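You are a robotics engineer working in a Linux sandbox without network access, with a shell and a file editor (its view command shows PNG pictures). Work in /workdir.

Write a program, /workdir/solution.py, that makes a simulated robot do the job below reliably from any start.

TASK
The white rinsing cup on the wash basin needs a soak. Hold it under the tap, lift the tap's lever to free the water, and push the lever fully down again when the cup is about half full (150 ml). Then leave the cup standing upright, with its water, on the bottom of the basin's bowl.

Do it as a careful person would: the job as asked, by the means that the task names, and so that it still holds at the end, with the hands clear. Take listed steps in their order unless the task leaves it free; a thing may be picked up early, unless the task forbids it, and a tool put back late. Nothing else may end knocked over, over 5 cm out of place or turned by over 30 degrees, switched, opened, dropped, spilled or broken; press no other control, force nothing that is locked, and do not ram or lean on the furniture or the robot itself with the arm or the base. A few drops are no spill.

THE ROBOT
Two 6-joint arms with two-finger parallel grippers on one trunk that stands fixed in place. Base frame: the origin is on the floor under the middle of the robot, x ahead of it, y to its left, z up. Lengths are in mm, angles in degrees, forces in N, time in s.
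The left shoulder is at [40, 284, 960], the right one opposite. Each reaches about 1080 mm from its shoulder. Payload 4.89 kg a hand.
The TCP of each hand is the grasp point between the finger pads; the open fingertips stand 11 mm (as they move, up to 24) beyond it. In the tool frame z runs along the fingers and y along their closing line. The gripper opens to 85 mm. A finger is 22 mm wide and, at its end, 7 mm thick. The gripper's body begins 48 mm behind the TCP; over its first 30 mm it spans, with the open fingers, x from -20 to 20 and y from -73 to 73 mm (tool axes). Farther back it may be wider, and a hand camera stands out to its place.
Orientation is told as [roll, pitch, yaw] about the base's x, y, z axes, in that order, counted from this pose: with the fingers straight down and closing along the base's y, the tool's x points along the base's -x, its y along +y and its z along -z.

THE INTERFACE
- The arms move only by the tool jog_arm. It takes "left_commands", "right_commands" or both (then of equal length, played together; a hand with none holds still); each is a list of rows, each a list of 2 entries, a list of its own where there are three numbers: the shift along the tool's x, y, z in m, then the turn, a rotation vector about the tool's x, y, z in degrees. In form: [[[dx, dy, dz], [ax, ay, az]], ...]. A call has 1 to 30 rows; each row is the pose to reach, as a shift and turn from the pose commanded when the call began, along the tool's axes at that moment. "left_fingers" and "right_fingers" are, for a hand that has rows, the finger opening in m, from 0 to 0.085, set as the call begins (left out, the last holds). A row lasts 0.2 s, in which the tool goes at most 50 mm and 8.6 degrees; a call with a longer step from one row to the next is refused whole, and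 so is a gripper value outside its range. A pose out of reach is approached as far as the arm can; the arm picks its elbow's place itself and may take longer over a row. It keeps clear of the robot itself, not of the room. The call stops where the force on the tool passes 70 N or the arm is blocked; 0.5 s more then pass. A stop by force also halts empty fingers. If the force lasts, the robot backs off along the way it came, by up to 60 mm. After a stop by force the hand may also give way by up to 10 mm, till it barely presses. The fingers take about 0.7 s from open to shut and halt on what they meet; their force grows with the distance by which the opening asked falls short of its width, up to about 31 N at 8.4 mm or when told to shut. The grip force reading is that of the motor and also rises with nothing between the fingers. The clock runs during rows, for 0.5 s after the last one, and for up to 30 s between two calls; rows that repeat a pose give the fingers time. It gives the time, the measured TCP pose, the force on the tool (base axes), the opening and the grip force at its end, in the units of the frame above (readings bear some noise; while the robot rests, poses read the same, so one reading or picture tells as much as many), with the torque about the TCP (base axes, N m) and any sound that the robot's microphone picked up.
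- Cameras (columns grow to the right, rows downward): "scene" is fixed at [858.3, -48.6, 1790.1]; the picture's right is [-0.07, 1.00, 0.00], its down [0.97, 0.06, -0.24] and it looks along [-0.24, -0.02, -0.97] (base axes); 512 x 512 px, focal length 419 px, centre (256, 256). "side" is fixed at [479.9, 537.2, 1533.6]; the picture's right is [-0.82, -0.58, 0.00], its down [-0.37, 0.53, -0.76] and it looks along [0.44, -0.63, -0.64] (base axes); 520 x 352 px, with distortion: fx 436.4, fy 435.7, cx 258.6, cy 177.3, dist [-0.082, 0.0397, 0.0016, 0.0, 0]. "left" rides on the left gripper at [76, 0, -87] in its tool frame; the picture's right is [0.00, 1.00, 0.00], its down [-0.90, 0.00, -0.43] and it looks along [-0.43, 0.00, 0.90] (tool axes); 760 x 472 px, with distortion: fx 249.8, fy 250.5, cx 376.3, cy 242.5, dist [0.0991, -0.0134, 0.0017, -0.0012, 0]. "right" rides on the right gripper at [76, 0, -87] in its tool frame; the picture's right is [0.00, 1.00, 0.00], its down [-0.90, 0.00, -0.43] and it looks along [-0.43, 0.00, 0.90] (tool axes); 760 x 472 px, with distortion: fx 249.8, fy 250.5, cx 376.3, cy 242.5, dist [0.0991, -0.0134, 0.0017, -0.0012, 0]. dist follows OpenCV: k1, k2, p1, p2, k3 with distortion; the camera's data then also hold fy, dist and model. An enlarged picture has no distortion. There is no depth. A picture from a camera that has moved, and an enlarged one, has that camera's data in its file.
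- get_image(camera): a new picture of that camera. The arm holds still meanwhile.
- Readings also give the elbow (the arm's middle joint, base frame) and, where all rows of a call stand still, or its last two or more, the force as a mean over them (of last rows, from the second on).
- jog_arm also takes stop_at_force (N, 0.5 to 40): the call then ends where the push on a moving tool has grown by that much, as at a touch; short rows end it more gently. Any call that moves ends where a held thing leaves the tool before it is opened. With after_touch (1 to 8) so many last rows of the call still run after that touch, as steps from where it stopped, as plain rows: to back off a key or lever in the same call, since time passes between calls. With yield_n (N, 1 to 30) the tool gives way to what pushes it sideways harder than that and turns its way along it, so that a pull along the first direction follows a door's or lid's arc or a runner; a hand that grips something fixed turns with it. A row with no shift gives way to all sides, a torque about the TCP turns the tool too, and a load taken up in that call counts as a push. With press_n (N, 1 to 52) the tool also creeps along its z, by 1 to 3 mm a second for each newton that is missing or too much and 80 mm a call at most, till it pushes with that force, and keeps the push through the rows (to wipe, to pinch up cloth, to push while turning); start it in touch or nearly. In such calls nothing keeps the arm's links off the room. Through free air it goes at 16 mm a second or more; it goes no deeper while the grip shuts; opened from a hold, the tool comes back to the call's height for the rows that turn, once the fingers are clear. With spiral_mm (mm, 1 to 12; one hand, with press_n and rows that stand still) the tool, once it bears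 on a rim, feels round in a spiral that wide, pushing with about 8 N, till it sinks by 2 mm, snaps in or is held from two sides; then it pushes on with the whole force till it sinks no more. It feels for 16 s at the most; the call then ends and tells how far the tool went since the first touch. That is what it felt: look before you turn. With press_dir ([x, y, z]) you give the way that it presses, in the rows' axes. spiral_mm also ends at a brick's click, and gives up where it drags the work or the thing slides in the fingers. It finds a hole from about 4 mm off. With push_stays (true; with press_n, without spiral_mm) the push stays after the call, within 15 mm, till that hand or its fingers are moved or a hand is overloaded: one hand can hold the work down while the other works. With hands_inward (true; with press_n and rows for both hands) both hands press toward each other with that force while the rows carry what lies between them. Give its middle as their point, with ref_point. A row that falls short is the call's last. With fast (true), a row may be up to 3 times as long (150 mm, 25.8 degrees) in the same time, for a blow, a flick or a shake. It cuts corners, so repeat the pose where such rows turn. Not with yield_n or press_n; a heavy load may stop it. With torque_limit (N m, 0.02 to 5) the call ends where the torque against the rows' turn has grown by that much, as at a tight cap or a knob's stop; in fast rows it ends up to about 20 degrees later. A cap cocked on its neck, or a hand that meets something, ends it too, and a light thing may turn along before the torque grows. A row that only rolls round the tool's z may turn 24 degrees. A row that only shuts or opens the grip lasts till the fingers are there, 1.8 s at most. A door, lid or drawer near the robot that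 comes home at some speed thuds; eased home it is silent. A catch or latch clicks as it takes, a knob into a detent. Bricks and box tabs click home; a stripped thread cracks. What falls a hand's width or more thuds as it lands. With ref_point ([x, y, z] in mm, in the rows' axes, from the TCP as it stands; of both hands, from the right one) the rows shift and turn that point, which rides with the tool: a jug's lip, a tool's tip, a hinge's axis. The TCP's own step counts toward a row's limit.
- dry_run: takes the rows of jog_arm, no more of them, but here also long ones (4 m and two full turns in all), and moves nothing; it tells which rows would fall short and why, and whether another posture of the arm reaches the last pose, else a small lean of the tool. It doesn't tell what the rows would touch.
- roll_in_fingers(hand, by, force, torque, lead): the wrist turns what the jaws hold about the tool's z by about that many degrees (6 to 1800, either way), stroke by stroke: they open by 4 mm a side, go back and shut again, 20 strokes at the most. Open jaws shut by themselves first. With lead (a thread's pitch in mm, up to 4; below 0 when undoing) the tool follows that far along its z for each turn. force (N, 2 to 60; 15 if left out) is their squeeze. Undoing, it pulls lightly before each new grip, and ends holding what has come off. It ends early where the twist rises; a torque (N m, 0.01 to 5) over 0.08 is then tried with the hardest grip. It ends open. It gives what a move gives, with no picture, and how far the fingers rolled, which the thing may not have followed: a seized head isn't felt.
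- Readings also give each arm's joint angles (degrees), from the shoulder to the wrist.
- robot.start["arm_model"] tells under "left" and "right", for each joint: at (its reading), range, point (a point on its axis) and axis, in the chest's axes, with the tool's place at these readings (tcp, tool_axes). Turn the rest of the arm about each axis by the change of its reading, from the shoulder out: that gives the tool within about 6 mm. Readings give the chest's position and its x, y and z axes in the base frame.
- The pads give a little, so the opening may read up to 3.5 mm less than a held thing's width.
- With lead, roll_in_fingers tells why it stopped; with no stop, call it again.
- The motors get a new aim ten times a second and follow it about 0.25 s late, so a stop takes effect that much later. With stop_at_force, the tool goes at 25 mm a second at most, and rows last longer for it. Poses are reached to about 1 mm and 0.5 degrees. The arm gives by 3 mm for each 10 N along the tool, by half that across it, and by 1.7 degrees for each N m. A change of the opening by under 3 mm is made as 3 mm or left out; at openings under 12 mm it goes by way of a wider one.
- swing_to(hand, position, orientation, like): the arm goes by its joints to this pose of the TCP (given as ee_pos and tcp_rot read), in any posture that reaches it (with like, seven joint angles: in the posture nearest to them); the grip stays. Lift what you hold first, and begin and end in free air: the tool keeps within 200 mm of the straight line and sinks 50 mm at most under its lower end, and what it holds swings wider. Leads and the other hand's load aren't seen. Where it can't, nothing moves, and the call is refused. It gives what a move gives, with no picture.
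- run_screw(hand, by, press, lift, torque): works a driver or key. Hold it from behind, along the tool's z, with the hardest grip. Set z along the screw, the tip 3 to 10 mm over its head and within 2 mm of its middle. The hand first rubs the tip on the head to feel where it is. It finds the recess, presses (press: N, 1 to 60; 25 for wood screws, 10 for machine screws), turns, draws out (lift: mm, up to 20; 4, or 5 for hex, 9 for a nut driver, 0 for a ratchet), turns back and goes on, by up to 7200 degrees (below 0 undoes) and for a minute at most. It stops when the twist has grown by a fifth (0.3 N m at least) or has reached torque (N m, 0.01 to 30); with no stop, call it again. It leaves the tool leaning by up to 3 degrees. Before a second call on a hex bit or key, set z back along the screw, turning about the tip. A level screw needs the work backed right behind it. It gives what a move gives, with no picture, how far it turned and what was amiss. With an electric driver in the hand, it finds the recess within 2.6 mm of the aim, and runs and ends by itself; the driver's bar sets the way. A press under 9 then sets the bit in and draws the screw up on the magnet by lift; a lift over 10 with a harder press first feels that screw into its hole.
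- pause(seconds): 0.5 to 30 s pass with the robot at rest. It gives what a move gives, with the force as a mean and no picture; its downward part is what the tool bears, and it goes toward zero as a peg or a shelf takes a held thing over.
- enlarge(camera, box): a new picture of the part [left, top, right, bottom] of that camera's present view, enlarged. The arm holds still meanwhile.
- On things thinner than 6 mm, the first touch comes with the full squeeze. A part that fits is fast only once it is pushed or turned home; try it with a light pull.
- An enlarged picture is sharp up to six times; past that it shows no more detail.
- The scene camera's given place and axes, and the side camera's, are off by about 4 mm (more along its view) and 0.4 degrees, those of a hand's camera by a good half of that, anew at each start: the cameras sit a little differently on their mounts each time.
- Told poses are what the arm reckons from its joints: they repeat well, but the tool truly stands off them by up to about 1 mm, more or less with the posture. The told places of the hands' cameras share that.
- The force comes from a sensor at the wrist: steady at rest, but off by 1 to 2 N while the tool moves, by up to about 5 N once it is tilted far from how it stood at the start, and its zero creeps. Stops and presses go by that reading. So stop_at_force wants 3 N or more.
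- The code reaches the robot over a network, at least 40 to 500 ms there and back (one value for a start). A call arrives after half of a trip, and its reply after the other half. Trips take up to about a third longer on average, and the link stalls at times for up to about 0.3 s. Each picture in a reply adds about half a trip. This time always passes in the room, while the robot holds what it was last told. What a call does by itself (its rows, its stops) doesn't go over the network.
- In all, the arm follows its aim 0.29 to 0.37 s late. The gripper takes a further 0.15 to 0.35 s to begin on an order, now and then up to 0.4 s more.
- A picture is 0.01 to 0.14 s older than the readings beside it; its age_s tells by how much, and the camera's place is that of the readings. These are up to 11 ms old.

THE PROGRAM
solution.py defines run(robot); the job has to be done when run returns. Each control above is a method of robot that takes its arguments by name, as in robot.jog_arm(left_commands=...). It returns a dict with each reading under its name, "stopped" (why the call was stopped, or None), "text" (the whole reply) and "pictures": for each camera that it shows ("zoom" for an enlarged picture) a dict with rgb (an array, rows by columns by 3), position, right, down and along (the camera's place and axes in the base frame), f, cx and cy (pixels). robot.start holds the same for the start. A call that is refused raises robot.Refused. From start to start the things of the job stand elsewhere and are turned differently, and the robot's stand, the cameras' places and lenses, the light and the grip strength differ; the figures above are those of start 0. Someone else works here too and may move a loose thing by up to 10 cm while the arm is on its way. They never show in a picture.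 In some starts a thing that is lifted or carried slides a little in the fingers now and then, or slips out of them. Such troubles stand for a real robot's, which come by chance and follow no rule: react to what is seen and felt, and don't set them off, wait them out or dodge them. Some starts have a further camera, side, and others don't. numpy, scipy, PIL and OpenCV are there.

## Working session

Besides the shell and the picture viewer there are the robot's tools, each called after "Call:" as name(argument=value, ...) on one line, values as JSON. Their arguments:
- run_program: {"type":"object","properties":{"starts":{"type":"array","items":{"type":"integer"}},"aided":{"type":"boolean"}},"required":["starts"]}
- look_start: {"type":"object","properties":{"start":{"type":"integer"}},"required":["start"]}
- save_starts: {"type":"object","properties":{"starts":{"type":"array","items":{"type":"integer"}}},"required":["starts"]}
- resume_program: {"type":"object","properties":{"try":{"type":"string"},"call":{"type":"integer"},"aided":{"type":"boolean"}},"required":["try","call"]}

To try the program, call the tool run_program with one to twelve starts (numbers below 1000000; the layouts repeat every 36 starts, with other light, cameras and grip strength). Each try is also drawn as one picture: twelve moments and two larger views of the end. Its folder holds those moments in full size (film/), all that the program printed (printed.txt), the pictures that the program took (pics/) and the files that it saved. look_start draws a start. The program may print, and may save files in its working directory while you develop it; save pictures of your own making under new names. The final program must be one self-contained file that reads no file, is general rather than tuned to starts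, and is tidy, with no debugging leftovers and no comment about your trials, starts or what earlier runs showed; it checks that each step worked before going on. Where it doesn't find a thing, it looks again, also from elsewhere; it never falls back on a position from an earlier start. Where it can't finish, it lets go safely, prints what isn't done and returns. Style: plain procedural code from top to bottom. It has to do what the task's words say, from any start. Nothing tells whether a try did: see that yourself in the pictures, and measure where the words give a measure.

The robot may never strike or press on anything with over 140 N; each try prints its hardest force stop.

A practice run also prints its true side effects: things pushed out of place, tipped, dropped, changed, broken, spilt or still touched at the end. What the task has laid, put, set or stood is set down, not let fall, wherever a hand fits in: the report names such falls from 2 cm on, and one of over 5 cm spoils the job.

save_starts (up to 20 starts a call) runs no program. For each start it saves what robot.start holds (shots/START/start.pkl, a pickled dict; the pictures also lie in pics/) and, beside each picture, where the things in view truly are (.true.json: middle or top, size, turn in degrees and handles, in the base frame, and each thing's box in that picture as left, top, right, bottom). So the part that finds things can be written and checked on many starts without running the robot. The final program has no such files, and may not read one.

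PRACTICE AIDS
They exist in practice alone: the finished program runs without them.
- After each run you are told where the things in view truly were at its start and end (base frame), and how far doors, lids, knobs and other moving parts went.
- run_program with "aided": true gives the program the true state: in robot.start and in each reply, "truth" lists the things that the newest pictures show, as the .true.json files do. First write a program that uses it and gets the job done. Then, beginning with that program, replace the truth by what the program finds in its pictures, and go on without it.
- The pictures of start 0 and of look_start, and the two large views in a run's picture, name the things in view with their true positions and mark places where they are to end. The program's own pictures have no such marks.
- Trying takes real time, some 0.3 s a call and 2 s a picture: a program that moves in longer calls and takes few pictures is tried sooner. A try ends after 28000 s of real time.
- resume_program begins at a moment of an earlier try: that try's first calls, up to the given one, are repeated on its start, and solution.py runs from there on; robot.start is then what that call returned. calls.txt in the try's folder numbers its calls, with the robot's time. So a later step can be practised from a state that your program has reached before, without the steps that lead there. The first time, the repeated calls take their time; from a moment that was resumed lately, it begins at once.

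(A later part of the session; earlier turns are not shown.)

```bash
cd /workdir; sed -n 420,830p dev/main.py
```

```text
            along = way @ STATE["aim"][hand][1] / 1000
            rows[hand + "_commands"] = [[(along * share).tolist(), (turns[hand] * share).tolist()] for share in part - done]
            STATE["aim"][hand] = starts[hand][0] + way * part[-1], starts[hand][1] @ turn_about(turns[hand], part[-1])
        STATE["reply"], done = robot.jog_arm(**rows, **options), part[-1]
        if STATE["reply"]["stopped"]:
            break
    arrived = not STATE["reply"]["stopped"] and all(np.linalg.norm(told_pose(hand)[0] - ends[hand][0]) < 12 for hand in goals)
    if not arrived:
        STATE["aim"].update({hand: told_pose(hand) for hand in goals})
    return arrived


def go(robot, goals, **options):
    """A move that has to arrive."""
    if not move(robot, goals, **options):
        raise RuntimeError(f"the {' and '.join(goals)} hand was held up: {STATE['reply']['stopped'] or 'out of reach'}")


def set_fingers(robot, hand, opening):
    """Ask for an opening and give the width that the fingers come to."""
    STATE["reply"] = robot.jog_arm(**{hand + "_commands": [[[0, 0, 0], [0, 0, 0]]] * 4, hand + "_fingers": opening / 1000})
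    return reading(hand, "width")


def rest(robot, seconds):
    STATE["reply"] = robot.pause(seconds=seconds)


def look(robot, hand):
    picture = robot.get_image(camera=hand)["pictures"][hand]
    return make_view(picture, (STATE["origin"], STATE["turn"]), STATE["mount"][hand])


def look_with_all(robot):
    return [look(robot, hand) for hand in STATE["hands"]]


def lookout(side, change=0):
    """A pose above the front of the bowl, on its left or right side, from which a hand sees the basin."""
    eye, target = ((-50, 190, 1020), (130, 90, 840)) if side == "left" else ((-50, -110, 1020), (110, 10, 840))
    return camera_pose(eye + change * np.array([-25, 15, 20]), target + change * np.array([-25, -25, 0]))


def survey(robot, change):
    """Views of the basin from both sides; change varies their places."""
    views = []
    for sides in [HANDS] if STATE["holder"] == "left" else [["right"], ["left"]]:
        go(robot, {hand: lookout(side, change) for hand, side in zip(STATE["hands"], sides)}, speed=240)
        views += look_with_all(robot)
    return views


# ---------------------------------------------------------------- the steps of the job

def locate_basin(robot):
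    """Find the basin from afar, choose the hands that reach it, then take its exact stand from close by."""
    base = np.zeros(3), np.eye(3)
    pictures = robot.start["pictures"]
    STATE["mount"] = {hand: mount_error(make_view(pictures[hand], told_pose(hand))) for hand in HANDS}
    views = [make_view(picture, base, STATE["mount"].get(name, np.zeros(3))) for name, picture in pictures.items()]
    stand = search_basin(views)
    homes = dict(STATE["aim"])
    for yaw in (0, -40, 40):
        if stand is not None:
            break
        turn = turn_about(UP, yaw) @ turn_about(np.array([0, 1, 0]), -45)
        move(robot, {hand: (place + 60 * UP, turn @ axes) for hand, (place, axes) in homes.items()})
        views += look_with_all(robot)
        stand = search_basin(views)
    if stand is None:
        raise RuntimeError("the wash basin was not found")
    shift_basin(stand)
    foot = np.add(robot.start["chest position"], robot.start["arm_model"]["left"]["point"][0])
    if np.linalg.norm(to_basin(foot, np.eye(3))[0] - NOZZLE) > LEFT_REACH:
        STATE.update(ONE_HANDED)
    for change in range(3):
        stand, quality = fit_fixture(survey(robot, change), whole_basin_outline, (4, 4, 5, 1.5))
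        if quality > 0.18:
            return shift_basin(stand)
    raise RuntimeError("the tap was not found")


def find_cup(robot):
    """Look for the cup, from several places if need be."""
    for change in range(3):
        cup = search_cup(survey(robot, change))
        if cup:
            return cup
    raise RuntimeError("the cup was not found")


def take_cup(robot, cup):
    """Pinch the cup's rim, checking on the way that the cup is still there. Gives the place of its rim."""
    hand = STATE["holder"]
    for _ in range(6):
        bearing = STATE["side"] if cup[0][2] > 860 else 60
        above = shifted(pinch_pose(*cup, bearing), 42 * cup[1])
        go(robot, {hand: above}, **{hand + "_fingers": 0.036})
        seen = search_cup([look(robot, hand)])
        if seen and np.linalg.norm(seen[0] - cup[0]) < 5:
            cup = seen
            astride = move(robot, {hand: pinch_pose(*cup, bearing)}, speed=100, stop_at_force=4)
            seen = search_cup([look(robot, hand)])
            if astride and seen and np.linalg.norm(seen[0] - cup[0]) < 4:
                if 5 < set_fingers(robot, hand, 0) < 16:
                    place, axes = pinch_pose(np.zeros(3), UP, 90, 37)
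                    STATE["hold"] = -place @ axes, UP @ axes
                    return cup[0]
                set_fingers(robot, hand, 36)
            go(robot, {hand: above}, speed=80)
        cup = seen or find_cup(robot)
    raise RuntimeError("the cup could not be gripped")


def check_hold():
    if reading(STATE["holder"], "width") < 4:
        STATE["hold"] = None
        raise CupLost


def see_hold(views):
    """Update how the cup sits in the fingers, and give its rim and axis. A slide counts only if it fits clearly better."""
    place, axes = tool_pose(STATE["holder"])
    expected = place + axes @ STATE["hold"][0], axes @ STATE["hold"][1]
    rim, axis, quality = fit_cup(views, *expected, (0.7, 1, 0.015), (2, 1))
    for spread, good in (((2, 5, 0.1), 1), ((5, 10, 0.2), 0.35)):
        if quality < good:
            slid = fit_cup(views, *expected, spread)
            if slid[2] > max(quality + 0.04, 0.25):
                rim, axis, quality = slid
    STATE["hold"] = (rim - place) @ axes, axis @ axes
    return rim, axis


def holding_pose(rim, bearing):
    """The tool pose that brings the held cup upright with its rim to that place."""
    axes = pinch_pose(rim, UP, bearing)[1]
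    axes = turn_onto(axes @ STATE["hold"][1], UP) @ axes
    return rim - axes @ STATE["hold"][0], axes


def move_with_cup(robot, pose, **options):
    """Move the hand that holds the cup and see that it still does. Tells whether it arrived."""
    arrived = move(robot, {STATE["holder"]: pose}, **options)
    if not arrived:
        rest(robot, 0.5)
    check_hold()
    return arrived


def carry(robot, rim, bearing, speed, wait=0):
    if not move_with_cup(robot, holding_pose(np.array(rim), bearing), speed=speed, spin=36, wait=wait):
        raise RuntimeError("the cup met something on its way")


def lift_cup(robot, rim):
    """Bring the cup from where it was gripped to the free air over the bowl; on the ledge, clear of the lever first."""
    x, y, z = rim
    if z > 860:
        y = max(y, 118)
        carry(robot, (x - 3, y, z + 1), STATE["side"], 50)
        carry(robot, (x - 10, y, z + 16), STATE["side"], 50)
        see_hold([look(robot, STATE["holder"])])
        carry(robot, (40, 100, 928), 80, 100)
    else:
        carry(robot, (x, y, z + 30), 60, 50)
    carry(robot, OVER_BOWL, 68, 100)


def hold_under_tap(robot):
    """Bring the cup's mouth under the nozzle, upright. Tells whether it is there, and still deep in the fingers."""
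    for _ in range(5):
        rim, axis = see_hold(look_with_all(robot))
        if np.dot(*STATE["hold"]) < -1.5:
            return False
        if np.linalg.norm(rim - STATE["under tap"]) < 3.5 and tilt_of(axis) < 2.5:
            return True
        carry(robot, STATE["under tap"], 68, 60)
    return False


def measure_water(robot):
    """Look at the water in the held cup; if the cup has slid, first bring it back under the nozzle."""
    view = look(robot, STATE["holder"])
    rim, axis = see_hold([view])
    if np.linalg.norm(rim - STATE["under tap"]) > 7 or tilt_of(axis) > 6:
        carry(robot, STATE["under tap"], 68, 60)
        view = look(robot, STATE["holder"])
        rim, axis = see_hold([view])
    return water_in(view if STATE["holder"] == "right" else look(robot, "right"), rim, axis)


def grip_lever(robot):
    """Take the lever between the right fingers."""
    for _ in range(3):
        leave_lever(robot)
        stand, quality = fit_fixture([look(robot, "right")], tap_outline, (1.5, 1.5, 1.5, 0.1), (2, 1))
        STATE["lever shift"] = stand[:3] * (0.5 if quality > 0.25 else 0)
        STATE["at lever"] = True
        if move(robot, {"right": shifted(lever_pose(), STATE["lever shift"])}, speed=80, stop_at_force=10):
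            if 10 < set_fingers(robot, "right", 8) < 20:
                return
    raise RuntimeError("the tap's lever could not be gripped")


def leave_lever(robot):
    """Let go of the lever and stand back from it."""
    if STATE["at lever"]:
        set_fingers(robot, "right", 30)
        go(robot, {"right": lever_pose(back=50)}, speed=80)
        STATE["at lever"] = False


def lower_gripped_lever(robot, wait):
    """Push the gripped lever down till the hand is held back by its stop, and let go."""
    for lift in (-6, -8, -10):
        goal = shifted(lever_pose(lift), STATE["lever shift"])
        move(robot, {"right": goal}, wait=wait)
        wait = 0
        if (tool_pose("right")[0] - goal[0]) @ LEVER_RISE > 2.5:
            STATE["tap open"] = False
            break
    move(robot, {"right": shifted(lever_pose(-3.5), STATE["lever shift"])})
    leave_lever(robot)


def lower_lever_with_knuckle(robot, wait):
    """Take the cup out of the water's way, press the lever down to its stop, and bring the cup back."""
    carry(robot, BESIDE_SPOUT, 68, 100, wait)
    carry(robot, ABOVE_SPOUT, -20, 100)
    move_with_cup(robot, knuckle_pose(UNDER_KNUCKLE, 18))
    for force in (8, 12):
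        held_back = not move_with_cup(robot, knuckle_pose(UNDER_KNUCKLE, -10), speed=15, stop_at_force=force)
        if held_back and (tool_pose("right")[0] - knuckle_pose(UNDER_KNUCKLE, 0)[0]) @ LEVER_RISE < 2.5:
            STATE["tap open"] = False
            break
    carry(robot, ABOVE_SPOUT, -20, 100)
    carry(robot, BESIDE_SPOUT, 68, 100)
    carry(robot, STATE["under tap"], 68, 100)


def open_tap(robot, lift):
    """Lift the lever by about that angle. Gives the time from which the water runs into the cup."""
    if STATE["holder"] == "left":
        grip_lever(robot)
        STATE["tap open"] = True
        go(robot, {"right": shifted(lever_pose(lift), STATE["lever shift"])})
        return STATE["reply"]["time"] + 0.4
    if not move_with_cup(robot, knuckle_pose(OVER_KNUCKLE, -8)):
        raise RuntimeError("the hand did not get under the tap's lever")
    STATE["tap open"] = True
    move_with_cup(robot, knuckle_pose(OVER_KNUCKLE, 1.1 * lift), speed=20)
    move_with_cup(robot, knuckle_pose(OVER_KNUCKLE, -8))
    carry(robot, STATE["under tap"], 68, 100)
    return STATE["reply"]["time"] - 0.5


def shut_tap(robot, delay=0.0):
    """After the delay, push the lever fully down."""
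    wait = round(max(delay, 0) / 0.2)
    if STATE["holder"] == "right" and STATE["hold"]:
        return lower_lever_with_knuckle(robot, wait)
    if not (STATE["at lever"] and 10 < reading("right", "width") < 20):
        grip_lever(robot)
    lower_gripped_lever(robot, wait)


def pour(robot, lift, water, flow):
    """Open the tap, follow the rising water and shut the tap in time. Gives the seconds that it ran."""
    opened = open_tap(robot, lift)
    now = STATE["reply"]["time"]
    before, flows = now - 3.5, []
    while (delay := opened + (WANTED_WATER - water) / flow - now - SHUTTING_TIME) > now - before:
        before, seen = now, measure_water(robot)
        rest(robot, 0.5)
        check_hold()
        now = STATE["reply"]["time"]
        if seen > water + 20:
            flows.append((seen - water) / max((before + now) / 2 - opened, 1))
            flow = np.median(flows[-3:])
    shut_tap(robot, delay)
    return now + max(delay, 0) + SHUTTING_TIME - opened


def fill_cup(robot):
    """Run water into the held cup till it is half full, and see that the tap is tight. Gives the amount."""
    if STATE["holder"] == "left":
        go(robot, {"right": lever_pose(back=50)}, right_fingers=0.03)
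    water, lift, flow = measure_water(robot), 5.5, 14
    for _ in range(4):
        if water > WANTED_WATER - 22:
            break
        before, force = water, reading(STATE["holder"], "contact_force")[2]
        seconds = pour(robot, lift, water, flow)
        weighed = (force - reading(STATE["holder"], "contact_force")[2]) / 0.00981
        water = measure_water(robot) or before + (weighed if weighed > 60 else 0)
        lift, flow = (lift, (water - before) / seconds) if water > before + 10 else (lift + 1.5, flow)
    for _ in range(3):
        rest(robot, 3)
        check_hold()
        before, water = water, measure_water(robot) or water
        if water < before + 10 and not STATE["tap open"]:
            return water
        STATE["tap open"] = True
        shut_tap(robot)
        water = measure_water(robot) or water
    raise RuntimeError("the tap does not shut")


def stand_cup(robot):
    """Set the cup on the middle of the drain, the only level spot of the bowl. Gives its pose there, or None."""
    if STATE["holder"] == "left":
        go(robot, {"right": lookout("right")})
    carry(robot, OVER_BOWL, 68, 60)
    views = look_with_all(robot)
    see_hold(views)
    stand, quality = fit_fixture(views[:1], drain_outline, (2, 2, 0.5, 0.3), (2, 1))
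    spot = (DRAIN + (stand[:3] if quality > 0.25 else 0)) * (1, 1, 0) + RIM_ON_DRAIN * UP
    for height in (25, 18):
        carry(robot, spot + height * UP, 60, 60)
        see_hold(look_with_all(robot))
    carry(robot, spot + 10 * UP, 60, 60)
    if move_with_cup(robot, holding_pose(spot - 12 * UP, 60), speed=20, stop_at_force=3):
        raise RuntimeError("the bottom of the bowl was not felt")
    move(robot, {STATE["holder"]: shifted(aimed_pose(STATE["holder"]), -1.5 * UP)})
    set_fingers(robot, STATE["holder"], 36)
    STATE["hold"] = None
    go(robot, {STATE["holder"]: shifted(aimed_pose(STATE["holder"]), 50 * UP)}, speed=80)
    return search_cup([look(robot, STATE["holder"])])


def stop_water(robot):
    """Shut the tap if it may be open, and take the right hand off it."""
    if STATE["tap open"]:
        if STATE["holder"] == "right" and not STATE["hold"]:
            go(robot, {"right": pinch_pose(BESIDE_SPOUT, UP, 68)})
            go(robot, {"right": lookout("left")})
            go(robot, {"right": lever_pose(back=50)}, right_fingers=0.03)
        shut_tap(robot)
    leave_lever(robot)


def do_job(robot):
    """Fill the cup and stand it in the bowl, taking it anew if it slides, falls or stands askew."""
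    locate_basin(robot)
    cup, water = None, None
    for _ in range(6):
        try:
            lift_cup(robot, take_cup(robot, cup or find_cup(robot)))
            if water is None and hold_under_tap(robot):
                water = fill_cup(robot)
            cup = stand_cup(robot) or find_cup(robot)
        except CupLost:
            stop_water(robot)
            cup, water = None, None
        if water is not None and tilt_of(cup[1]) < 6:
            go(robot, {STATE["holder"]: lookout("left")})
            return water
    raise RuntimeError("the cup does not stand filled and upright in the bowl")


def let_go(robot):
    """Leave things safe as far as that can be done: the tap shut, the cup set down, the hands clear."""
    try:
        stop_water(robot)
    except (RuntimeError, robot.Refused) as trouble:
        print(f"Not done: the tap may still be open; {trouble}.")
    try:
        if STATE["hold"]:
            stand_cup(robot)
    except (RuntimeError, CupLost, robot.Refused) as trouble:
        print(f"Not done: the cup was not set down; {trouble}.")


def run(robot):
    STATE.update({"reply": robot.start, "origin": np.zeros(3), "turn": np.eye(3),
                  "hold": None, "at lever": False, "tap open": False, **TWO_HANDED})
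    STATE["aim"] = {hand: told_pose(hand) for hand in HANDS}
    try:
        water = do_job(robot)
    except (RuntimeError, robot.Refused) as trouble:
        print(f"Not done: {trouble}.")
        let_go(robot)
        return
    verdict = "Done" if abs(water - WANTED_WATER) < 35 else "Not done as asked"
    print(f"{verdict}: the tap is shut and the cup stands in the bowl with about {water:.0f} ml.")
```

```bash
cd /workdir; cat dev/wrap.py; cat dev/off.py; cat dev/rep.py; cat dev/x1.py; cat dev/c34.py; cat dev/model.py; ls runs | tail -20
```

```text
# ======== development logger (not part of the final program) ========
import pickle as _pk, time as _tm, traceback as _tb
np.set_printoptions(precision=2, suppress=True, linewidth=200)
_LOG, _TXT, _LAST = [], [], {}
def _say(*a): _TXT.append(' '.join(str(x) for x in a))
def _th(name): return next((t for t in _LAST.get('truth', []) if t['name'] == name), None)
def _true_frame():
    b = _LAST.get('basin')
    return np.array([b['top'][0], b['top'][1], 0.]), turn_about(UP, b['yaw'] + 90)
def _cup():
    c = _th('rinsing cup')
    if not c: return None
    o, R = _true_frame(); return ((np.array(c['centre']) - o) @ R).round(1).tolist(), c['tilt']
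def _brief():
    l, k = _th('basin tap lever'), _th('basin tap heat collar')
    return f"cup {_cup()} lever {l and l['now']} collar {k and k['now']}"
class _Proxy:
    def __init__(s, r): s._r = r; s.start = r.start; s.Refused = r.Refused; s._n = 0
    def __getattr__(s, name):
        def call(**kw):
            rep = getattr(s._r, name)(**kw); s._n += name != 'dry_run'
            if rep.get('truth'): _LAST['truth'] = rep['truth']
            if name == 'get_image':
                cam = kw['camera']; p = dict(rep['pictures'][cam]); 
                _LOG.append(dict(n=s._n, cam=cam, pic=p, step=_LAST.get('step'), r={k: v for k, v in STATE['reply'].items() if k not in ('pictures', 'text', 'arm_model')},
                                 truth=_LAST.get('truth'), frame=(STATE['origin'], STATE['turn']), off=STATE['mount'][cam] if cam in STATE['mount'] else None, hold=STATE.get('hold')))
                if 'keys' not in _LAST: _LAST['keys'] = 1; _say('image reply', list(rep), rep['text'][:300])
            elif 'time' in rep:
                hs = [h for h in HANDS if h + '_commands' in kw] or HANDS
                _say(f"#{s._n} t{rep['time']} {name[:3]}", *[f"{h[0].upper()} {to_basin(np.array(rep[h + '_ee_pos']), np.eye(3))[0].round(1).tolist()} F{rep[h + '_contact_force']} w{rep[h + '_width']}" for h in hs], _brief(), ('STOP ' + rep['stopped'][:150]) if rep['stopped'] else '')
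                if 'heard' in rep['text'] or 'sound' in rep['text'] or 'microph' in rep['text']: _say('   TEXT', [l for l in rep['text'].split('\n') if 'heard' in l or 'sound' in l or 'microph' in l])
            return rep
        return call
def _watch(name, show):
    f = globals()[name]
    def g(*a, **k):
        t = _tm.process_time(); r = f(*a, **k); _say('   ', name, show(r, a), '%.2fs' % (_tm.process_time() - t)); return r
    globals()[name] = g
def _step(name):
    if name not in globals(): return
    f = globals()[name]
    def g(*a, **k):
        old = _LAST.get('step'); _LAST['step'] = name; _say('==', name)
        try: return f(*a, **k)
        finally: _LAST['step'] = old
    globals()[name] = g
def _cupshow(r, a):
    s = f'n{len(a[0])} rim {r[0]} tilt {tilt_of(r[1]):.1f} q {r[2]:.2f}'
    if _th('rinsing cup') and r[2] > .2:
        c = _th('rinsing cup'); s += f" err {r[0] - 48 * r[1] - to_basin(np.array(c['centre']), np.eye(3))[0]} true tilt {c['tilt']}"
    return s
_watch('fit_cup', _cupshow); _watch('fit_fixture', lambda r, a: f'{a[1].__name__} {r[0]} q {r[1]:.2f}'); _watch('search_basin', lambda r, a: r)
_watch('water_in', lambda r, a: '%.0f' % r); _watch('mount_error', lambda r, a: r)
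_watch('shift_basin', lambda r, a: (STATE['origin'] - _true_frame()[0], np.degrees(np.arcsin((STATE['turn'].T @ _true_frame()[1])[0, 1])).round(2)) if _LAST.get('basin') else '')
for _n in 'locate_basin find_cup take_cup lift_cup hold_under_tap fill_cup grip_lever pour shut_tap stand_cup right_cup let_go'.split(): _step(_n)
_run = run
def run(robot):
    _LAST['truth'] = robot.start.get('truth', []); _LAST['basin'] = _th('wash basin')
    try: _run(_Proxy(robot))
    except Exception: _say(_tb.format_exc()); print('CRASH', _tb.format_exc()[-300:])
    open('debug.txt', 'w').write('\n'.join(_TXT) + '\n')
    for e in _LOG: e['pic'].pop('rgb')
    _pk.dump(_LOG, open('log.pkl', 'wb'))
"""offline helpers for runs made with main.py+wrap.py"""
import pickle,glob,time,numpy as np,cv2,sys
from PIL import Image
from geo import montage
import main as M
from main import *
np.set_printoptions(precision=2,suppress=True,linewidth=170)
def load(run):
    d='/workdir/runs/'+run;L=pickle.load(open(d+'/log.pkl','rb'));P=sorted(p for p in glob.glob(d+'/pics/*.png') if '/000_' not in p)
    assert len(P)==len(L),(len(P),len(L))
    for e,p in zip(L,P):e['file']=p
    return L
def vw(e):
    return make_view(dict(e['pic'],rgb=np.array(Image.open(e['file']).convert('RGB'))),e['frame'],e['off'])
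def th(e,name): return next((t for t in e['truth'] or [] if t['name']==name),None)
def tcup(e):
    c=th(e,'rinsing cup');return (np.array(c['centre'])-e['frame'][0])@e['frame'][1],c['tilt']
def tool(e,h=None):
    h=h or STATE.get('holder','left')
    STATE.update(reply=e['r'],origin=e['frame'][0],turn=e['frame'][1]);return tool_pose(h)
def held(e):
    p,R=tool(e);return p+R@e['hold'][0],R@e['hold'][1]
def draw(view,outlines,box=None,s=2,edges=False,gamma=.7):
    im=(255*(view['rgb']/255.)**gamma).astype(np.uint8)
    if edges: im=np.dstack([np.clip(255-255*np.linalg.norm(edge_field(view['rgb']),axis=2),0,255).astype(np.uint8)]*3)
    if box is None: box=(0,0,im.shape[1],im.shape[0])
    x0,y0,x1,y1=[int(b) for b in box];x0=max(x0,0);y0=max(y0,0)
    im=cv2.resize(np.ascontiguousarray(im[y0:y1,x0:x1]),None,fx=s,fy=s,interpolation=cv2.INTER_CUBIC if s>1 else cv2.INTER_AREA)
    for k,o in enumerate(outlines):
        u,v=project(view,o[0].reshape(1,-1,3))
        for a,b in zip(u[0],v[0]):
            if abs(a)<3000 and abs(b)<3000: cv2.circle(im,(int(((a-x0+.5)*s-.5)*16),int(((b-y0+.5)*s-.5)*16)),20,[(255,0,0),(0,200,255),(0,255,0),(255,0,255)][k%4],-1,cv2.LINE_AA,4)
    return im
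STATE.update(TWO_HANDED)
import sys,glob,re,numpy as np
for d in sorted(glob.glob('/workdir/runs/%s*'%sys.argv[1]),key=lambda d:(d.split('_start')[0],int(d.split('start')[1]))):
    try:T=open(d+'/debug.txt').read()
    except OSError:print(d,'no debug');continue
    W=re.findall(r'water_in (\d+)',T);g=re.findall(r'== grip_lever.*?\n.*?\n.*?\n.*? w([\d.]+) ',T);lw=[float(x) for x in re.findall(r'L \[[^\]]*\] F\[[^\]]*\] w([\d.]+)',T) if 3<float(x)<20]
    q=[float(x) for x in re.findall(r'fit_cup n2 .* q ([\d.]+) err',T)];last=[l for l in T.split('\n') if l.startswith('#')][-1]
    F=[float(x) for x in re.findall(r'pau L \[[^\]]*\] F\[[^,]*,[^,]*, ([^\]]*)\]',T)];lev=max(float(x) for x in re.findall(r'lever ([-\d.]+)',T+' lever 0'))
    print(d.split('/')[-1],'W',' '.join(W),'| lev',lev,g,'w',lw[:1],lw[-1:],'qmin',min(q or[0]),'dF %.1f'%(F[0]-F[-1] if F else 0),'stops',T.count('STOP'),last[last.index('cup'):][:70],open(d+'/printed.txt').read().split('water')[0].strip()[-80:])


def do_job(robot):
    locate_basin(robot)
    lift_cup(robot, take_cup(robot, find_cup(robot)))
    print(hold_under_tap(robot), measure_water(robot))
    go(robot, {"right": knuckle_pose(OVER_KNUCKLE, -10)})
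    look(robot, "right")
    for rise in range(-4, 13, 2):
        move(robot, {"right": knuckle_pose(OVER_KNUCKLE, rise)})
        if _th('basin tap lever')['now'] > 5.5: break
    go(robot, {"right": knuckle_pose(OVER_KNUCKLE, -8)})
    go(robot, {"right": holding_pose(UNDER_TAP["right"], 68)})
    for i in range(9):
        rest(robot, .5)
        if measure_water(robot) > 140: break
    carry(robot, BESIDE_SPOUT, 68, 100)
    go(robot, {"right": holding_pose(ABOVE_SPOUT, -20)})
    look(robot, "right")
    for rise in range(14, -9, -2):
        move(robot, {"right": knuckle_pose(UNDER_KNUCKLE, rise)})
        if np.linalg.norm(reading('right','contact_force')) > 16: break
    go(robot, {"right": holding_pose(ABOVE_SPOUT, -20)})
    go(robot, {"right": holding_pose(BESIDE_SPOUT, 68)})
    hold_under_tap(robot); w = measure_water(robot)
    print(stand_cup(robot))
    return w
from c33 import *
def pinch2(rim,ax,b,t=5,rad=37):
    axes = turn_about(np.array([0, 1, 0]), 180) @ turn_about(np.array([1, 0, 0]), 17) @ turn_about(np.array([0, 1, 0]), -t)
    turn = turn_onto(UP, ax) @ turn_about(UP, b - 90)
    return np.array(rim) + turn @ (-t/5, rad + 3, -5), turn @ axes
p0,R0=pinch2(np.zeros(3),UP,90);H=(-p0@R0,UP@R0)
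def clear(p,R,l=0,arm_too=True):
    g=place(G,p,R);c=cupS(p+R@H[0],R@H[1]);L=lever(l);pn,Rn=toN(p,R);q,e=ik('right',pn,Rn,[-39,30,90,110,90,0]);A=fromN(arm('right',q))
    return np.array([gap(g,L),gap(g,TAP),gap(c,L),gap(c,TAP),basin_gap(c),basin_gap(g),237-(np.vstack([g,A])[:,[0,3]].sum(1)).max(),-e,gap(g,chain([91,3.7,870],[91,3.7,720],3))]),q
def path(a,b,l=0):
    rv=Rot.from_matrix(a[1].T@b[1]).as_rotvec();C=[clear(a[0]+s*(b[0]-a[0]),a[1]@Rot.from_rotvec(rv*s).as_matrix(),l) for s in np.linspace(0,1,21)]
    return np.min([c[0] for c in C],0).round(),C[-1][1].round()
def touch(pt,b=-20,tilt=7):
    ax=turn_about(UP,b)@turn_about(np.array([0,1,0]),-tilt)@UP;R=pinch2(np.zeros(3),ax,b)[1];return LEVER_TIP-4*unit(LEVER_TIP-LEVER_KNEE)-R@pt,R
if __name__=='__main__':
  print('hand-lever hand-tap cup-lever cup-tap cup-basin hand-basin wall -ikerr hand-stream')
  for c in((67,3,855),(67,14,855),(68,19,855),(65,16,850)):
    for b in(70,85,100):print(c,b,*clear(*pinch2(c,UP,b)))
  U=pinch2((68,18,855),UP,85);B=pinch2((50,75,858),UP,85)
  K=touch(np.array([0,53,-83.]));P=touch(np.array([0,30,-12.]));print('K',clear(*K),K[0]+K[1]@H[0]);print('P',clear(*P),P[0]+P[1]@H[0])
  K0=K[0]-10*LIFT,K[1];P0=P[0]+20*LIFT,P[1]
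  print('U-K0',*path(U,K0));print('U-B',*path(U,B));print('B-K0',*path(B,K0));print('B-P0',*path(B,P0,8))
  print('ledge',*clear(*pinch2((173,77,916),UP,90,5,39.5)),*clear(*pinch2((195,77,916),UP,90,5,39.5)))
  print('drain',*clear(*pinch2((0,0,772),UP,60)))
from geo import *
from scipy.spatial.transform import Rotation as Rot
from lib0 import grasp_pose,unit
AM=start(0)['arm_model'];CH=np.array([0,0,960.])
J=[0,1,3,4,5,6]
def fk(h,q,am=AM):
    m=am[h];R=np.eye(3);t=np.zeros(3);pts=[];axs=[]
    for j,a in zip(J,q):
        p=np.array(m['point'][j])+CH;ax=unit(m['axis'][j]);pts.append(R@p+t);axs.append(R@ax)
        Q=Rot.from_rotvec(ax*np.radians(a-m['at'][j])).as_matrix();t=R@(p-Q@p)+t;R=R@Q
    return R@(np.array(m['tcp'])+CH)+t,R@np.array(m['tool_axes']).T,np.array(pts),np.array(axs)
def ik(h,p,R,q=None,am=AM):
    q=np.array([10,40,70,130,90,0.]) if q is None else np.array(q,float);lim=np.array(am[h]['range'])[J]
    for i in range(60):
        a,A,pts,axs=fk(h,q,am);e=np.r_[p-a,200*Rot.from_matrix(R@A.T).as_rotvec()]
        if np.linalg.norm(e)<.05:break
        Jm=np.r_[np.cross(axs,a-pts).T,200*axs.T];d=np.degrees(np.linalg.solve(Jm.T@Jm+30*np.eye(6),Jm.T@e))
        q=np.clip(q+d*min(1,20/abs(d).max()),lim[:,0],lim[:,1])
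    return q,np.linalg.norm(e)
def chain(a,b,r,r2=None):
    a,b=np.array(a,float),np.array(b,float);r2=r if r2 is None else r2;n=int(np.linalg.norm(b-a)/(min(r,r2)*.7))+2;t=np.linspace(0,1,n)[:,None]
    return np.c_[a+(b-a)*t,r+(r2-r)*t]
def gripper(w):
    s=[];th=np.arcsin((w/2-5.7)/57.5);zj=-77.5+57.5*np.cos(th);a=np.radians(40)-th;dy,dz=31.5*np.cos(a)+3.76*np.sin(a),31.5*np.sin(a)-3.76*np.cos(a)
    for g in(-1,1):
        for x in(-7.5,0,7.5): s.append(chain([x,g*(w/2+3.7),zj+6],[x,g*(w/2+3.7),zj+41],3.8))
        for x in(-13,0,13): s.append(chain([x,g*(w/2+7.5),zj],[x,g*13.2,-77.5],6.5))
        for x in(-7,7):
            s.append(chain([x,g*(w/2+7.5),zj+3],[x,g*(w/2+25.5),zj-6.5],7));s.append(chain([x,g*(w/2+25.5),zj-6.5],[x,g*(30.6+dy),-83.5+dz],7));s.append(chain([x,g*30.6,-83.5],[x,g*(30.6+dy),-83.5+dz],7))
    s+= [chain([0,-22,-72],[0,22,-72],20),chain([0,0,-112],[0,0,-150],39),chain([30,0,-120],[80,0,-100],8),[[82,0,-99,27]]]
    return np.vstack(s)
def place(s,p,R): return np.c_[s[:,:3]@R.T+p,s[:,3]]
def arm(h,q,am=AM):
    p,R,P,A=fk(h,q,am);z=R[:,2];lat=unit(P[4]-P[3]);w2=unit(P[5]-P[4])
    return np.vstack([chain(p-150*z,P[5]-20*z,40),chain(P[4]-20*w2,P[4]+60*w2,40),chain(P[3]-20*lat,P[4],42),chain(P[2],P[3],45,40),chain(P[2],P[2]+130*lat,58),chain(P[1],P[2]+130*lat,55)])
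def gap(a,b): return (np.linalg.norm(a[:,None,:3]-b[None,:,:3],axis=2)-a[:,None,3]-b[None,:,3]).min()
TAP=np.vstack([chain([183.5,4,830],[183.5,4,903],22.5),chain([165,4,856],[125,4,880],14,12),chain([125,4,880],[94,4,890],12),chain([92.3,3.5,878],[92.3,3.5,885],8.5)])
LEVER=np.vstack([chain([179,15,919],[172.5,33,928],7,5.5),chain([172.5,33,928],[163.5,59,935.2],5.5)])
BOTTLE=chain([181,-167,850],[181,-167,1030],42,35)
def cupshape(c):
    s=[]
    for a in np.radians(np.arange(0,360,10)):
        e=np.array([np.cos(a),np.sin(a),0]);s.append(chain(c+41*e-[0,0,3],c+41*e-[0,0,7],3));s.append(chain(c+36*e-[0,0,12],c+30*e-[0,0,93],3))
    return np.vstack(s)
def Rz(a): return Rot.from_euler('z',a,degrees=True).as_matrix()
ROD=unit([-10,29,8.]);HINGE=unit([.94,.33,0]);PIV=np.array([183,4,905.])
def lever_pose(spin,skew,back=10,reach=13):
    g=np.array([162.5,62,936])-back*ROD
    up=unit(np.cross(HINGE,ROD));z=np.cos(np.radians(spin))*HINGE-np.sin(np.radians(spin))*up;n=np.cross(ROD,z)
    z=np.cos(np.radians(skew))*z+np.sin(np.radians(skew))*ROD
    return g-reach*z,np.c_[np.cross(n,z),n,z]
if __name__=='__main__':
    print(ik('left',np.array([990.1,153.8,924.4]),grasp_pose([0,0,0],90,35,5)[1]))
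    GR=gripper(11);GO=gripper(30);GL=gripper(9);c=np.array([72,10,858.])
    print('cup-tap',gap(cupshape(c),TAP))
    for spin in(30,40,50):
      for skew in(0,15,30):
        p,R=lever_pose(spin,skew);g=place(GO,p,R)
        out=[f'spin {spin} skew {skew} x{R[:,0].round(1)} tap {gap(g,TAP):.0f} bottle {gap(g,BOTTLE):.0f} wall {237-(g[:,0]+g[:,3]).max():.0f}']
        for O in([805,3,0],[805,-147,0],[755,-197,0]):
            O=np.array(O,float);q,e=ik('right',p+O,R,[0,40,70,130,90,-80]);A=arm('right',q);A[:,:3]-=O;out.append(f'el {q[2]:.0f} j5 {q[4]:.0f} j6 {q[5]:.0f} e{e:.0f} ymin {(A[:,1]-A[:,3]).min():.0f}')
            if O[1]==-147: AR=np.vstack([g,A]);OO=O
        for phi in(75,60,45,30):
            pl,Rl=grasp_pose(c,phi,33,16);q,e=ik('left',pl+OO,Rl);A=arm('left',q);A[:,:3]-=OO;gl=place(GL,pl,Rl)
            out.append(f'{phi}:{gap(np.vstack([gl,A]),AR):.0f}')
        print(' | '.join(out))
    for tau in(25,33,40):
      for phi in(90,75,60,45,30):
        pl,Rl=grasp_pose(c,phi,tau,16);gl=place(GL,pl,Rl);out=[]
        for O in([805,3,0],[805,-147,0],[755,-197,0]):
            O=np.array(O,float);q,e=ik('left',pl+O,Rl);A=arm('left',q);A[:,:3]-=O;out.append(f'el {q[2]:.0f} e{e:.0f} ymax {(A[:,1]+A[:,3]).max():.0f}')
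        print(tau,phi,f'tap {gap(gl,TAP):.0f} lever {gap(gl,LEVER):.0f} stream {gap(gl,chain([92,3.5,872],[92,3.5,770],2)):.0f}',out)
019_start128
019_start129
019_start130
019_start131
020_start124
020_start132
021_start1
022_start16
023_start124
023_start133
023_start134
023_start16
023_start160
023_start196
023_start232
023_start268
023_start304
023_start340
023_start52
023_start88
```

```bash
cd /workdir; sed -n '/== fill_cup/,$p' runs/023_start268/debug.txt | cut -c1-260 | head -70; cat runs/023_start268/printed.txt | cut -c1-400 | head -30; cat dev/c33.py dev/c30.py
```

```text
== fill_cup
    fit_cup n1 rim [ 66.09  12.98 855.19] tilt 0.1 q 0.58 err [ 0.07  0.43 -1.8 ] true tilt 1 0.09s
    fit_cup n1 rim [ 66.08  12.98 855.2 ] tilt 0.1 q 0.58 err [ 0.05  0.42 -1.79] true tilt 1 0.06s
    water_in 0 0.02s
== pour
#23 t46.2 jog R [100.2, 83.8, 854.8] F[0.2, -0.3, -0.5] w7.0 cup ([67.2, 96.9, 806.0], 6) lever 0.0 collar -0.0 
#24 t48.5 jog R [102.2, 78.7, 866.7] F[0.5, 2.1, -2.1] w7.0 cup ([68.6, 91.2, 818.0], 6) lever 2.8 collar 0.5 
#25 t49.8 jog R [100.3, 84.6, 854.7] F[0.8, -0.4, -0.1] w7.0 cup ([66.5, 97.6, 806.0], 6) lever 2.9 collar 0.6 
#26 t54.6 jog R [81.4, 49.5, 853.2] F[1.0, -0.2, -0.1] w7.0 cup ([65.8, 13.4, 809.0], 0) lever 2.9 collar 0.6 
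    fit_cup n1 rim [ 66.85  13.61 855.46] tilt 0.2 q 0.59 err [-0.06  1.49 -2.53] true tilt 0 0.13s
    fit_cup n1 rim [ 66.85  13.62 855.49] tilt 0.2 q 0.59 err [-0.06  1.52 -2.5 ] true tilt 0 0.08s
    water_in 16 0.02s
#28 t56.6 pau L [-788.6, 542.8, 957.1] F[-0.2, 0.4, 0.5] w85.1 R [81.3, 49.5, 853.2] F[1.0, -0.5, -0.2] w7.0 cup ([65.8, 13.4, 808.0], 0) lever 2.9 collar 0.6 
    fit_cup n1 rim [ 66.84  13.56 855.46] tilt 0.2 q 0.57 err [-0.03  1.42 -2.53] true tilt 0 0.10s
    fit_cup n1 rim [ 65.28  12.14 855.14] tilt 1.4 q 0.52 err [-0.47  0.8  -2.83] true tilt 0 0.07s
    water_in 24 0.02s
#30 t58.6 pau L [-788.6, 542.8, 957.1] F[-0.2, 0.1, 0.4] w85.1 R [81.3, 49.5, 853.2] F[1.1, -0.4, -0.3] w7.0 cup ([65.8, 13.4, 808.0], 0) lever 2.9 collar 0.6 
    fit_cup n1 rim [ 66.8   13.5  855.43] tilt 0.2 q 0.57 err [-0.05  1.37 -1.56] true tilt 0 0.10s
    fit_cup n1 rim [ 66.75  13.53 855.41] tilt 0.3 q 0.57 err [-0.14  1.38 -1.58] true tilt 0 0.05s
    water_in 32 0.02s
#32 t60.6 pau L [-788.6, 542.8, 957.1] F[-0.4, 0.2, 0.1] w85.1 R [81.3, 49.5, 853.1] F[0.8, -0.3, -0.4] w7.0 cup ([65.8, 13.4, 808.0], 0) lever 2.9 collar 0.6 
    fit_cup n1 rim [ 66.74  13.47 855.29] tilt 0.2 q 0.57 err [-0.03  1.38 -1.7 ] true tilt 0 0.08s
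    fit_cup n1 rim [ 65.48  12.72 855.08] tilt 1.1 q 0.52 err [-0.47  1.09 -1.9 ] true tilt 0 0.05s
    water_in 45 0.02s
#34 t62.5 pau L [-788.6, 542.8, 957.1] F[-0.2, 0.0, 0.3] w85.1 R [81.4, 49.4, 853.1] F[0.9, -0.5, -0.4] w7.0 cup ([65.8, 13.4, 808.0], 0) lever 2.9 collar 0.6 
    fit_cup n1 rim [ 66.73  13.48 855.23] tilt 0.1 q 0.56 err [-0.07  1.42 -1.76] true tilt 0 0.09s
    fit_cup n1 rim [ 65.53  12.45 854.97] tilt 1.2 q 0.53 err [-0.37  0.98 -2.01] true tilt 0 0.06s
    water_in 53 0.02s
#36 t64.5 pau L [-788.6, 542.8, 957.1] F[-0.1, 0.2, 0.2] w85.1 R [81.4, 49.4, 853.1] F[0.9, -0.2, -0.7] w7.0 cup ([65.8, 13.4, 808.0], 0) lever 2.9 collar 0.6 
    fit_cup n1 rim [ 66.7   13.43 855.2 ] tilt 0.1 q 0.56 err [-0.09  1.4  -1.79] true tilt 0 0.08s
    fit_cup n1 rim [ 65.55  12.7  855.15] tilt 1.1 q 0.53 err [-0.4   1.19 -1.83] true tilt 0 0.05s
    water_in 63 0.02s
#38 t66.4 pau L [-788.6, 542.8, 957.1] F[-0.5, -0.1, 0.1] w85.1 R [81.3, 49.5, 853.1] F[1.2, -0.4, -0.8] w7.0 cup ([65.8, 13.4, 808.0], 0) lever 2.9 collar 0.6 
    fit_cup n1 rim [ 66.65  13.48 855.11] tilt 0.1 q 0.55 err [-0.05  1.47 -1.88] true tilt 0 0.08s
    fit_cup n1 rim [ 65.57  12.76 855.06] tilt 1.2 q 0.53 err [-0.36  1.25 -1.92] true tilt 0 0.05s
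    water_in 75 0.02s
#40 t68.3 pau L [-788.6, 542.8, 957.1] F[-0.4, 0.1, 0.5] w85.1 R [81.3, 49.5, 853.0] F[0.8, -0.5, -0.8] w7.0 cup ([65.8, 13.4, 808.0], 0) lever 2.9 collar 0.6 
    fit_cup n1 rim [ 66.63  13.36 854.98] tilt 0.1 q 0.56 err [-0.08  1.36 -2.01] true tilt 0 0.08s
    fit_cup n1 rim [ 65.34  12.11 854.86] tilt 1.6 q 0.54 err [-0.35  0.88 -2.12] true tilt 0 0.05s
    water_in 83 0.02s
#42 t70.2 pau L [-788.6, 542.8, 957.1] F[-0.4, 0.0, 0.5] w85.1 R [81.4, 49.4, 853.0] F[0.6, -0.4, -0.9] w7.0 cup ([65.8, 13.4, 808.0], 0) lever 2.9 collar 0.6 
    fit_cup n1 rim [ 66.73  13.43 855.05] tilt 0.1 q 0.54 err [ 0.03  1.43 -1.94] true tilt 0 0.08s
    fit_cup n1 rim [ 65.37  12.17 854.82] tilt 1.5 q 0.53 err [-0.35  0.9  -2.15] true tilt 0 0.05s
    water_in 94 0.02s
#44 t72.1 pau L [-788.6, 542.8, 957.1] F[-0.1, 0.1, 0.2] w85.1 R [81.4, 49.4, 853.0] F[0.9, -0.4, -1.0] w7.0 cup ([65.8, 13.4, 808.0], 0) lever 2.9 collar 0.6 
    fit_cup n1 rim [ 66.77  13.42 854.93] tilt 0.1 q 0.55 err [ 0.05  1.42 -2.06] true tilt 0 0.08s
    fit_cup n1 rim [ 65.25  12.25 854.7 ] tilt 1.6 q 0.53 err [-0.43  0.99 -2.27] true tilt 0 0.05s
    water_in 108 0.02s
#46 t74.0 pau L [-788.6, 542.8, 957.1] F[0.0, -0.2, 0.4] w85.1 R [81.4, 49.4, 852.9] F[0.9, -0.3, -1.2] w7.0 cup ([65.8, 13.4, 808.0], 0) lever 2.9 collar 0.6 
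    fit_cup n1 rim [ 66.67  13.35 854.86] tilt 0.1 q 0.56 err [-0.05  1.36 -2.13] true tilt 0 0.08s
    fit_cup n1 rim [ 66.65  13.37 854.93] tilt 0.1 q 0.56 err [-0.09  1.38 -2.06] true tilt 0 0.05s
    water_in 117 0.02s
#48 t76.0 pau L [-788.6, 542.8, 957.1] F[-0.1, -0.1, 0.3] w85.1 R [81.4, 49.4, 852.9] F[1.0, -0.4, -1.3] w7.0 cup ([65.8, 13.4, 808.0], 0) lever 2.9 collar 0.6 
    fit_cup n1 rim [ 66.71  13.24 854.88] tilt 0.1 q 0.54 err [ 0.04  1.3  -2.11] true tilt 0 0.08s
    fit_cup n1 rim [ 65.43  12.16 854.85] tilt 1.4 q 0.53 err [-0.34  0.85 -2.12] true tilt 0 0.05s
    water_in 129 0.02s
#50 t77.9 pau L [-788.6, 542.8, 957.1] F[-0.5, 0.2, 0.4] w85.1 R [81.4, 49.4, 852.9] F[0.9, -0.3, -1.5] w7.0 cup ([65.8, 13.4, 808.0], 0) lever 2.9 collar 0.6 
== shut_tap
#51 t81.5 jog R [64.1, 111.0, 856.6] F[0.4, -0.9, -1.4] w7.0 cup ([48.8, 75.7, 812.0], 1) lever 2.9 collar 0.6 
#52 t86.3 jog R [111.3, 66.5, 960.3] F[0.3, -0.3, -2.0] w7.0 cup ([72.8, 81.3, 915.0], 1) lever 2.9 collar 0.6 
#53 t87.7 jog R [137.8, 60.7, 943.0] F[0.1, -0.6, -1.7] w7.0 cup ([104.7, 73.5, 894.0], 7) lever 2.9 collar 0.6 
#54 t90.6 jog R [135.2, 68.3, 929.3] F[1.2, 0.4, 0.1] w7.0 cup ([101.8, 82.0, 881.0], 7) lever -0.0 collar 1.8 STOP stopped in row 10 (right hand): the force on the tool changed by as much as was asked; the commanded pose now lies on the row's line, as far alo
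#55 t91.9 pau L [-788.6, 542.8, 957.1] F[0.0, 0.3, 0.4] w85.1 R [135.1, 67.7, 929.6] F[0.3, 0.7, 0.7] w7.0 cup ([101.8, 80.6, 881.0], 7) lever -0.0 collar 1.8 
#56 t93.9 jog R [135.8, 68.2, 929.5] F[1.0, 1.3, 1.4] w7.0 cup ([102.5, 81.3, 880.0], 7) lever -0.0 collar 3.1 STOP stopped in row 6 (right hand): the force on the tool changed by as much as was asked; the commanded pose now lies on the row's line, as far alon
#57 t95.2 pau L [-788.7, 542.9, 957.1] F[-0.5, 0.2, 0.2] w85.1 R [135.1, 67.5, 929.4] F[0.8, 0.2, -0.3] w7.0 cup ([101.8, 80.6, 881.0], 6) lever -0.0 collar 2.9 
#58 t96.8 jog R [111.3, 66.1, 959.8] F[0.4, -0.5, -1.9] w7.0 cup ([72.8, 81.3, 915.0], 0) lever -0.0 collar 2.9 
#59 t101.5 jog R [63.2, 110.2, 855.7] F[0.4, -0.8, -1.0] w6.7 cup ([48.1, 75.0, 808.0], 2) lever -0.0 collar 2.9 
#60 t103.5 jog R [80.6, 49.2, 852.1] F[0.7, -0.6, -1.1] w6.7 cup ([65.1, 14.1, 804.0], 2) lever -0.0 collar 2.9 
    fit_cup n1 rim [ 65.85  12.13 851.7 ] tilt 1.5 q 0.51 err [ 0.86  1.37 -2.28] true tilt 2 0.08s
    fit_cup n1 rim [ 65.2   11.36 851.27] tilt 2.0 q 0.55 err [ 0.68  0.86 -2.69] true tilt 2 0.05s
Not done: the cup met something on its way.
Not done: the tap may still be open; the cup met something on its way.
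from c30 import *
from main import LEVER_TIP,LEVER_KNEE,LEVER_PIVOT,LEVER_HINGE,tilt_of
G=gripper(9)
def cupS(rim,ax): 
    s=cupshape(np.zeros(3));return np.c_[s[:,:3]@turn_onto(UP,ax).T+rim,s[:,3]]
def lever(l):
    s=chain(LEVER_KNEE,LEVER_TIP-2.5*unit(LEVER_TIP-LEVER_KNEE),5.5);s=np.vstack([s,chain(s[-2,:3],s[-1,:3],1,1)+[0,0,0,4.5]]);return np.c_[(s[:,:3]-LEVER_PIVOT)@turn_about(LEVER_HINGE,l).T+LEVER_PIVOT,s[:,3]]
def basin_gap(S):
    edge=123-np.maximum(abs(S[:,1])-90,0)**2/200-np.maximum(812-S[:,2],0)*.33
    return np.maximum(edge-S[:,0]-S[:,3],S[:,2]-S[:,3]-821).min()
LIFT=unit(np.cross(LEVER_HINGE,LEVER_TIP-LEVER_PIVOT))
def pose(b,tilt,pt,target):
    ax=turn_about(UP,b)@turn_about(np.array([0,1,0]),-tilt)@UP;p,R=pinch(np.zeros(3),ax,b,0,17,37);q=target-R@pt
    return q,R,q-p,ax
def rep(p,R,rim,ax,l=0):
    g=place(G,p,R);c=cupS(rim,ax);pn,Rn=toN(p,R);q,e=ik('right',pn,Rn,[50,20,90,110,90,0]);A=fromN(arm('right',q));L=lever(l)
    D=np.linalg.norm(g[:,None,:3]-L[None,:,:3],axis=2)-g[:,None,3]-L[None,:,3];i,j=np.unravel_index(D.argmin(),D.shape);n=unit(L[j,:3]-g[i,:3])
    return f'rim {rim.round()} lever gap {D.min():.1f} n.lift {n@LIFT:.2f} n.hinge {n@LEVER_HINGE:.2f} at {G[i,:3].round()} | cup-tap {gap(c,TAP):.0f} cup-lever {gap(c,L):.0f} cup-basin {basin_gap(c):.0f} hand-tap {gap(g,TAP):.0f} wall {237-(np.vstack([g,A])[:,[0,3]].sum(1)).max():.0f} stream {gap(c,chain([91,3.7,870],[91,3.7,720],3)):.0f} q {q.round()} e {e:.0f}'
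if __name__=='__main__':
  for b in(0,-15,-30,-40):
    for tilt in(5,15,25):
        print('lift',b,tilt,rep(*pose(b,tilt,np.array([0,56.5,-81.]),LEVER_TIP-[0,4,0])))
  for b in(0,-15,-30,-45):
    for tilt in(0,10,17):
        print('push',b,tilt,rep(*pose(b,tilt,np.array([0,29,-13.]),LEVER_TIP-[0,4,0])))
from model import *
import model
from main import turn_about,turn_onto,UP
for n in range(36):
    s=start(n)
    if np.linalg.norm(np.array(s['chest position'])-[0,0,960])>1.5:print(n,s['chest position'])
s=start(16);Cx=np.array(s['chest axes']).T;Cp=np.array(s['chest position'])
O=np.array([501,-638,0.]);Rb=turn_about(UP,-45)
def toN(p,R): # basin -> nominal robot frame
    return Cx.T@(O+Rb@p-Cp)+[0,0,960],Cx.T@Rb@R
def fromN(S): return np.c_[(((S[:,:3]-[0,0,960])@Cx.T+Cp)-O)@Rb,S[:,3]]
print(Cx@(fk('left',[0,-28.62,137.52,108.88,89.94,0])[0]-[0,0,960])+Cp,s['left_ee_pos'])
def pinch(rim,axis,b,t=30,rho=17,rad=39.5):
    axes = turn_about(np.array([0, 1, 0]), 180) @ turn_about(np.array([1, 0, 0]), rho) @ turn_about(np.array([0, 1, 0]), -t)
    turn = turn_onto(UP, axis) @ turn_about(UP, b - 90)
    return rim + turn @ (-6, rad + 3, -5), turn @ axes
def reach(h,p,R):
    """distance shoulder->wrist1 (max 817) for the usual posture"""
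    p,R=toN(p,R);g=1 if h=='left' else -1;S=np.array([60,g*420,960.]);w=p-242*R[:,2]-S
    r=np.hypot(*w[:2]);a=np.arctan2(w[1],w[0])+g*np.arcsin(134/r);rad=np.array([np.cos(a),np.sin(a),0]);lat=np.cross(UP,rad)
    d5=unit(np.cross(R[:,2],lat));d5*=np.sign(d5@rad-d5[2]*1) if 0 else 1
    c=[np.hypot((w-k*100*d5)@rad,(w-k*100*d5)[2]) for k in(1,-1)]
    return min(c)
if __name__=='__main__':
  print(reach('left',*pinch(np.array([66,12,855.]),UP,100)))
  for t,rho in((30,17),(40,17),(45,17),(50,17),(55,17),(30,30),(40,30),(45,30),(30,40),(15,45),(0,50)):
    print(t,rho,'tap',[int(reach('left',*pinch(np.array([66,12,855.]),UP,b,t,rho,37))) for b in range(60,181,15)],'drain',[int(reach('left',*pinch(np.array([0,0,772.]),UP,b,t,rho,37))) for b in range(45,181,15)])
```

```bash
cd /workdir; ls runs/023_start268 runs/023_start268/film; cat runs/023_start268/calls.txt | cut -c1-300 | sed -n 28,70p
```

```text
runs/023_start268:
calls.txt
debug.txt
film
film.png
log.pkl
pics
printed.txt
solution.py

runs/023_start268/film:
00_0s.png
01_14s.png
02_35s.png
03_46s.png
04_66s.png
05_78s.png
06_102s.png
07_116s.png
08_140s.png
09_160s.png
10_192s.png
11_204s.png
28 56.6 s pause
29 56.9 s get_image
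30 58.6 s pause
31 59.0 s get_image
32 60.6 s pause
33 60.9 s get_image
34 62.5 s pause
35 62.8 s get_image
36 64.5 s pause
37 64.8 s get_image
38 66.4 s pause
39 66.7 s get_image
40 68.3 s pause
41 68.6 s get_image
42 70.2 s pause
43 70.5 s get_image
44 72.1 s pause
45 72.4 s get_image
46 74.0 s pause
47 74.4 s get_image
48 76.0 s pause
49 76.3 s get_image
50 77.9 s pause
51 81.5 s jog_arm
52 86.3 s jog_arm
53 87.7 s jog_arm
54 90.6 s jog_arm
55 91.9 s pause
56 93.9 s jog_arm
57 95.2 s pause
58 96.8 s jog_arm
59 101.5 s jog_arm
60 103.5 s jog_arm
61 103.8 s get_image
62 108.0 s pause
63 108.3 s get_image
64 110.7 s jog_arm
65 115.5 s jog_arm
66 116.9 s jog_arm
67 119.7 s jog_arm
68 121.0 s pause
69 123.0 s jog_arm
70 124.3 s pause
```

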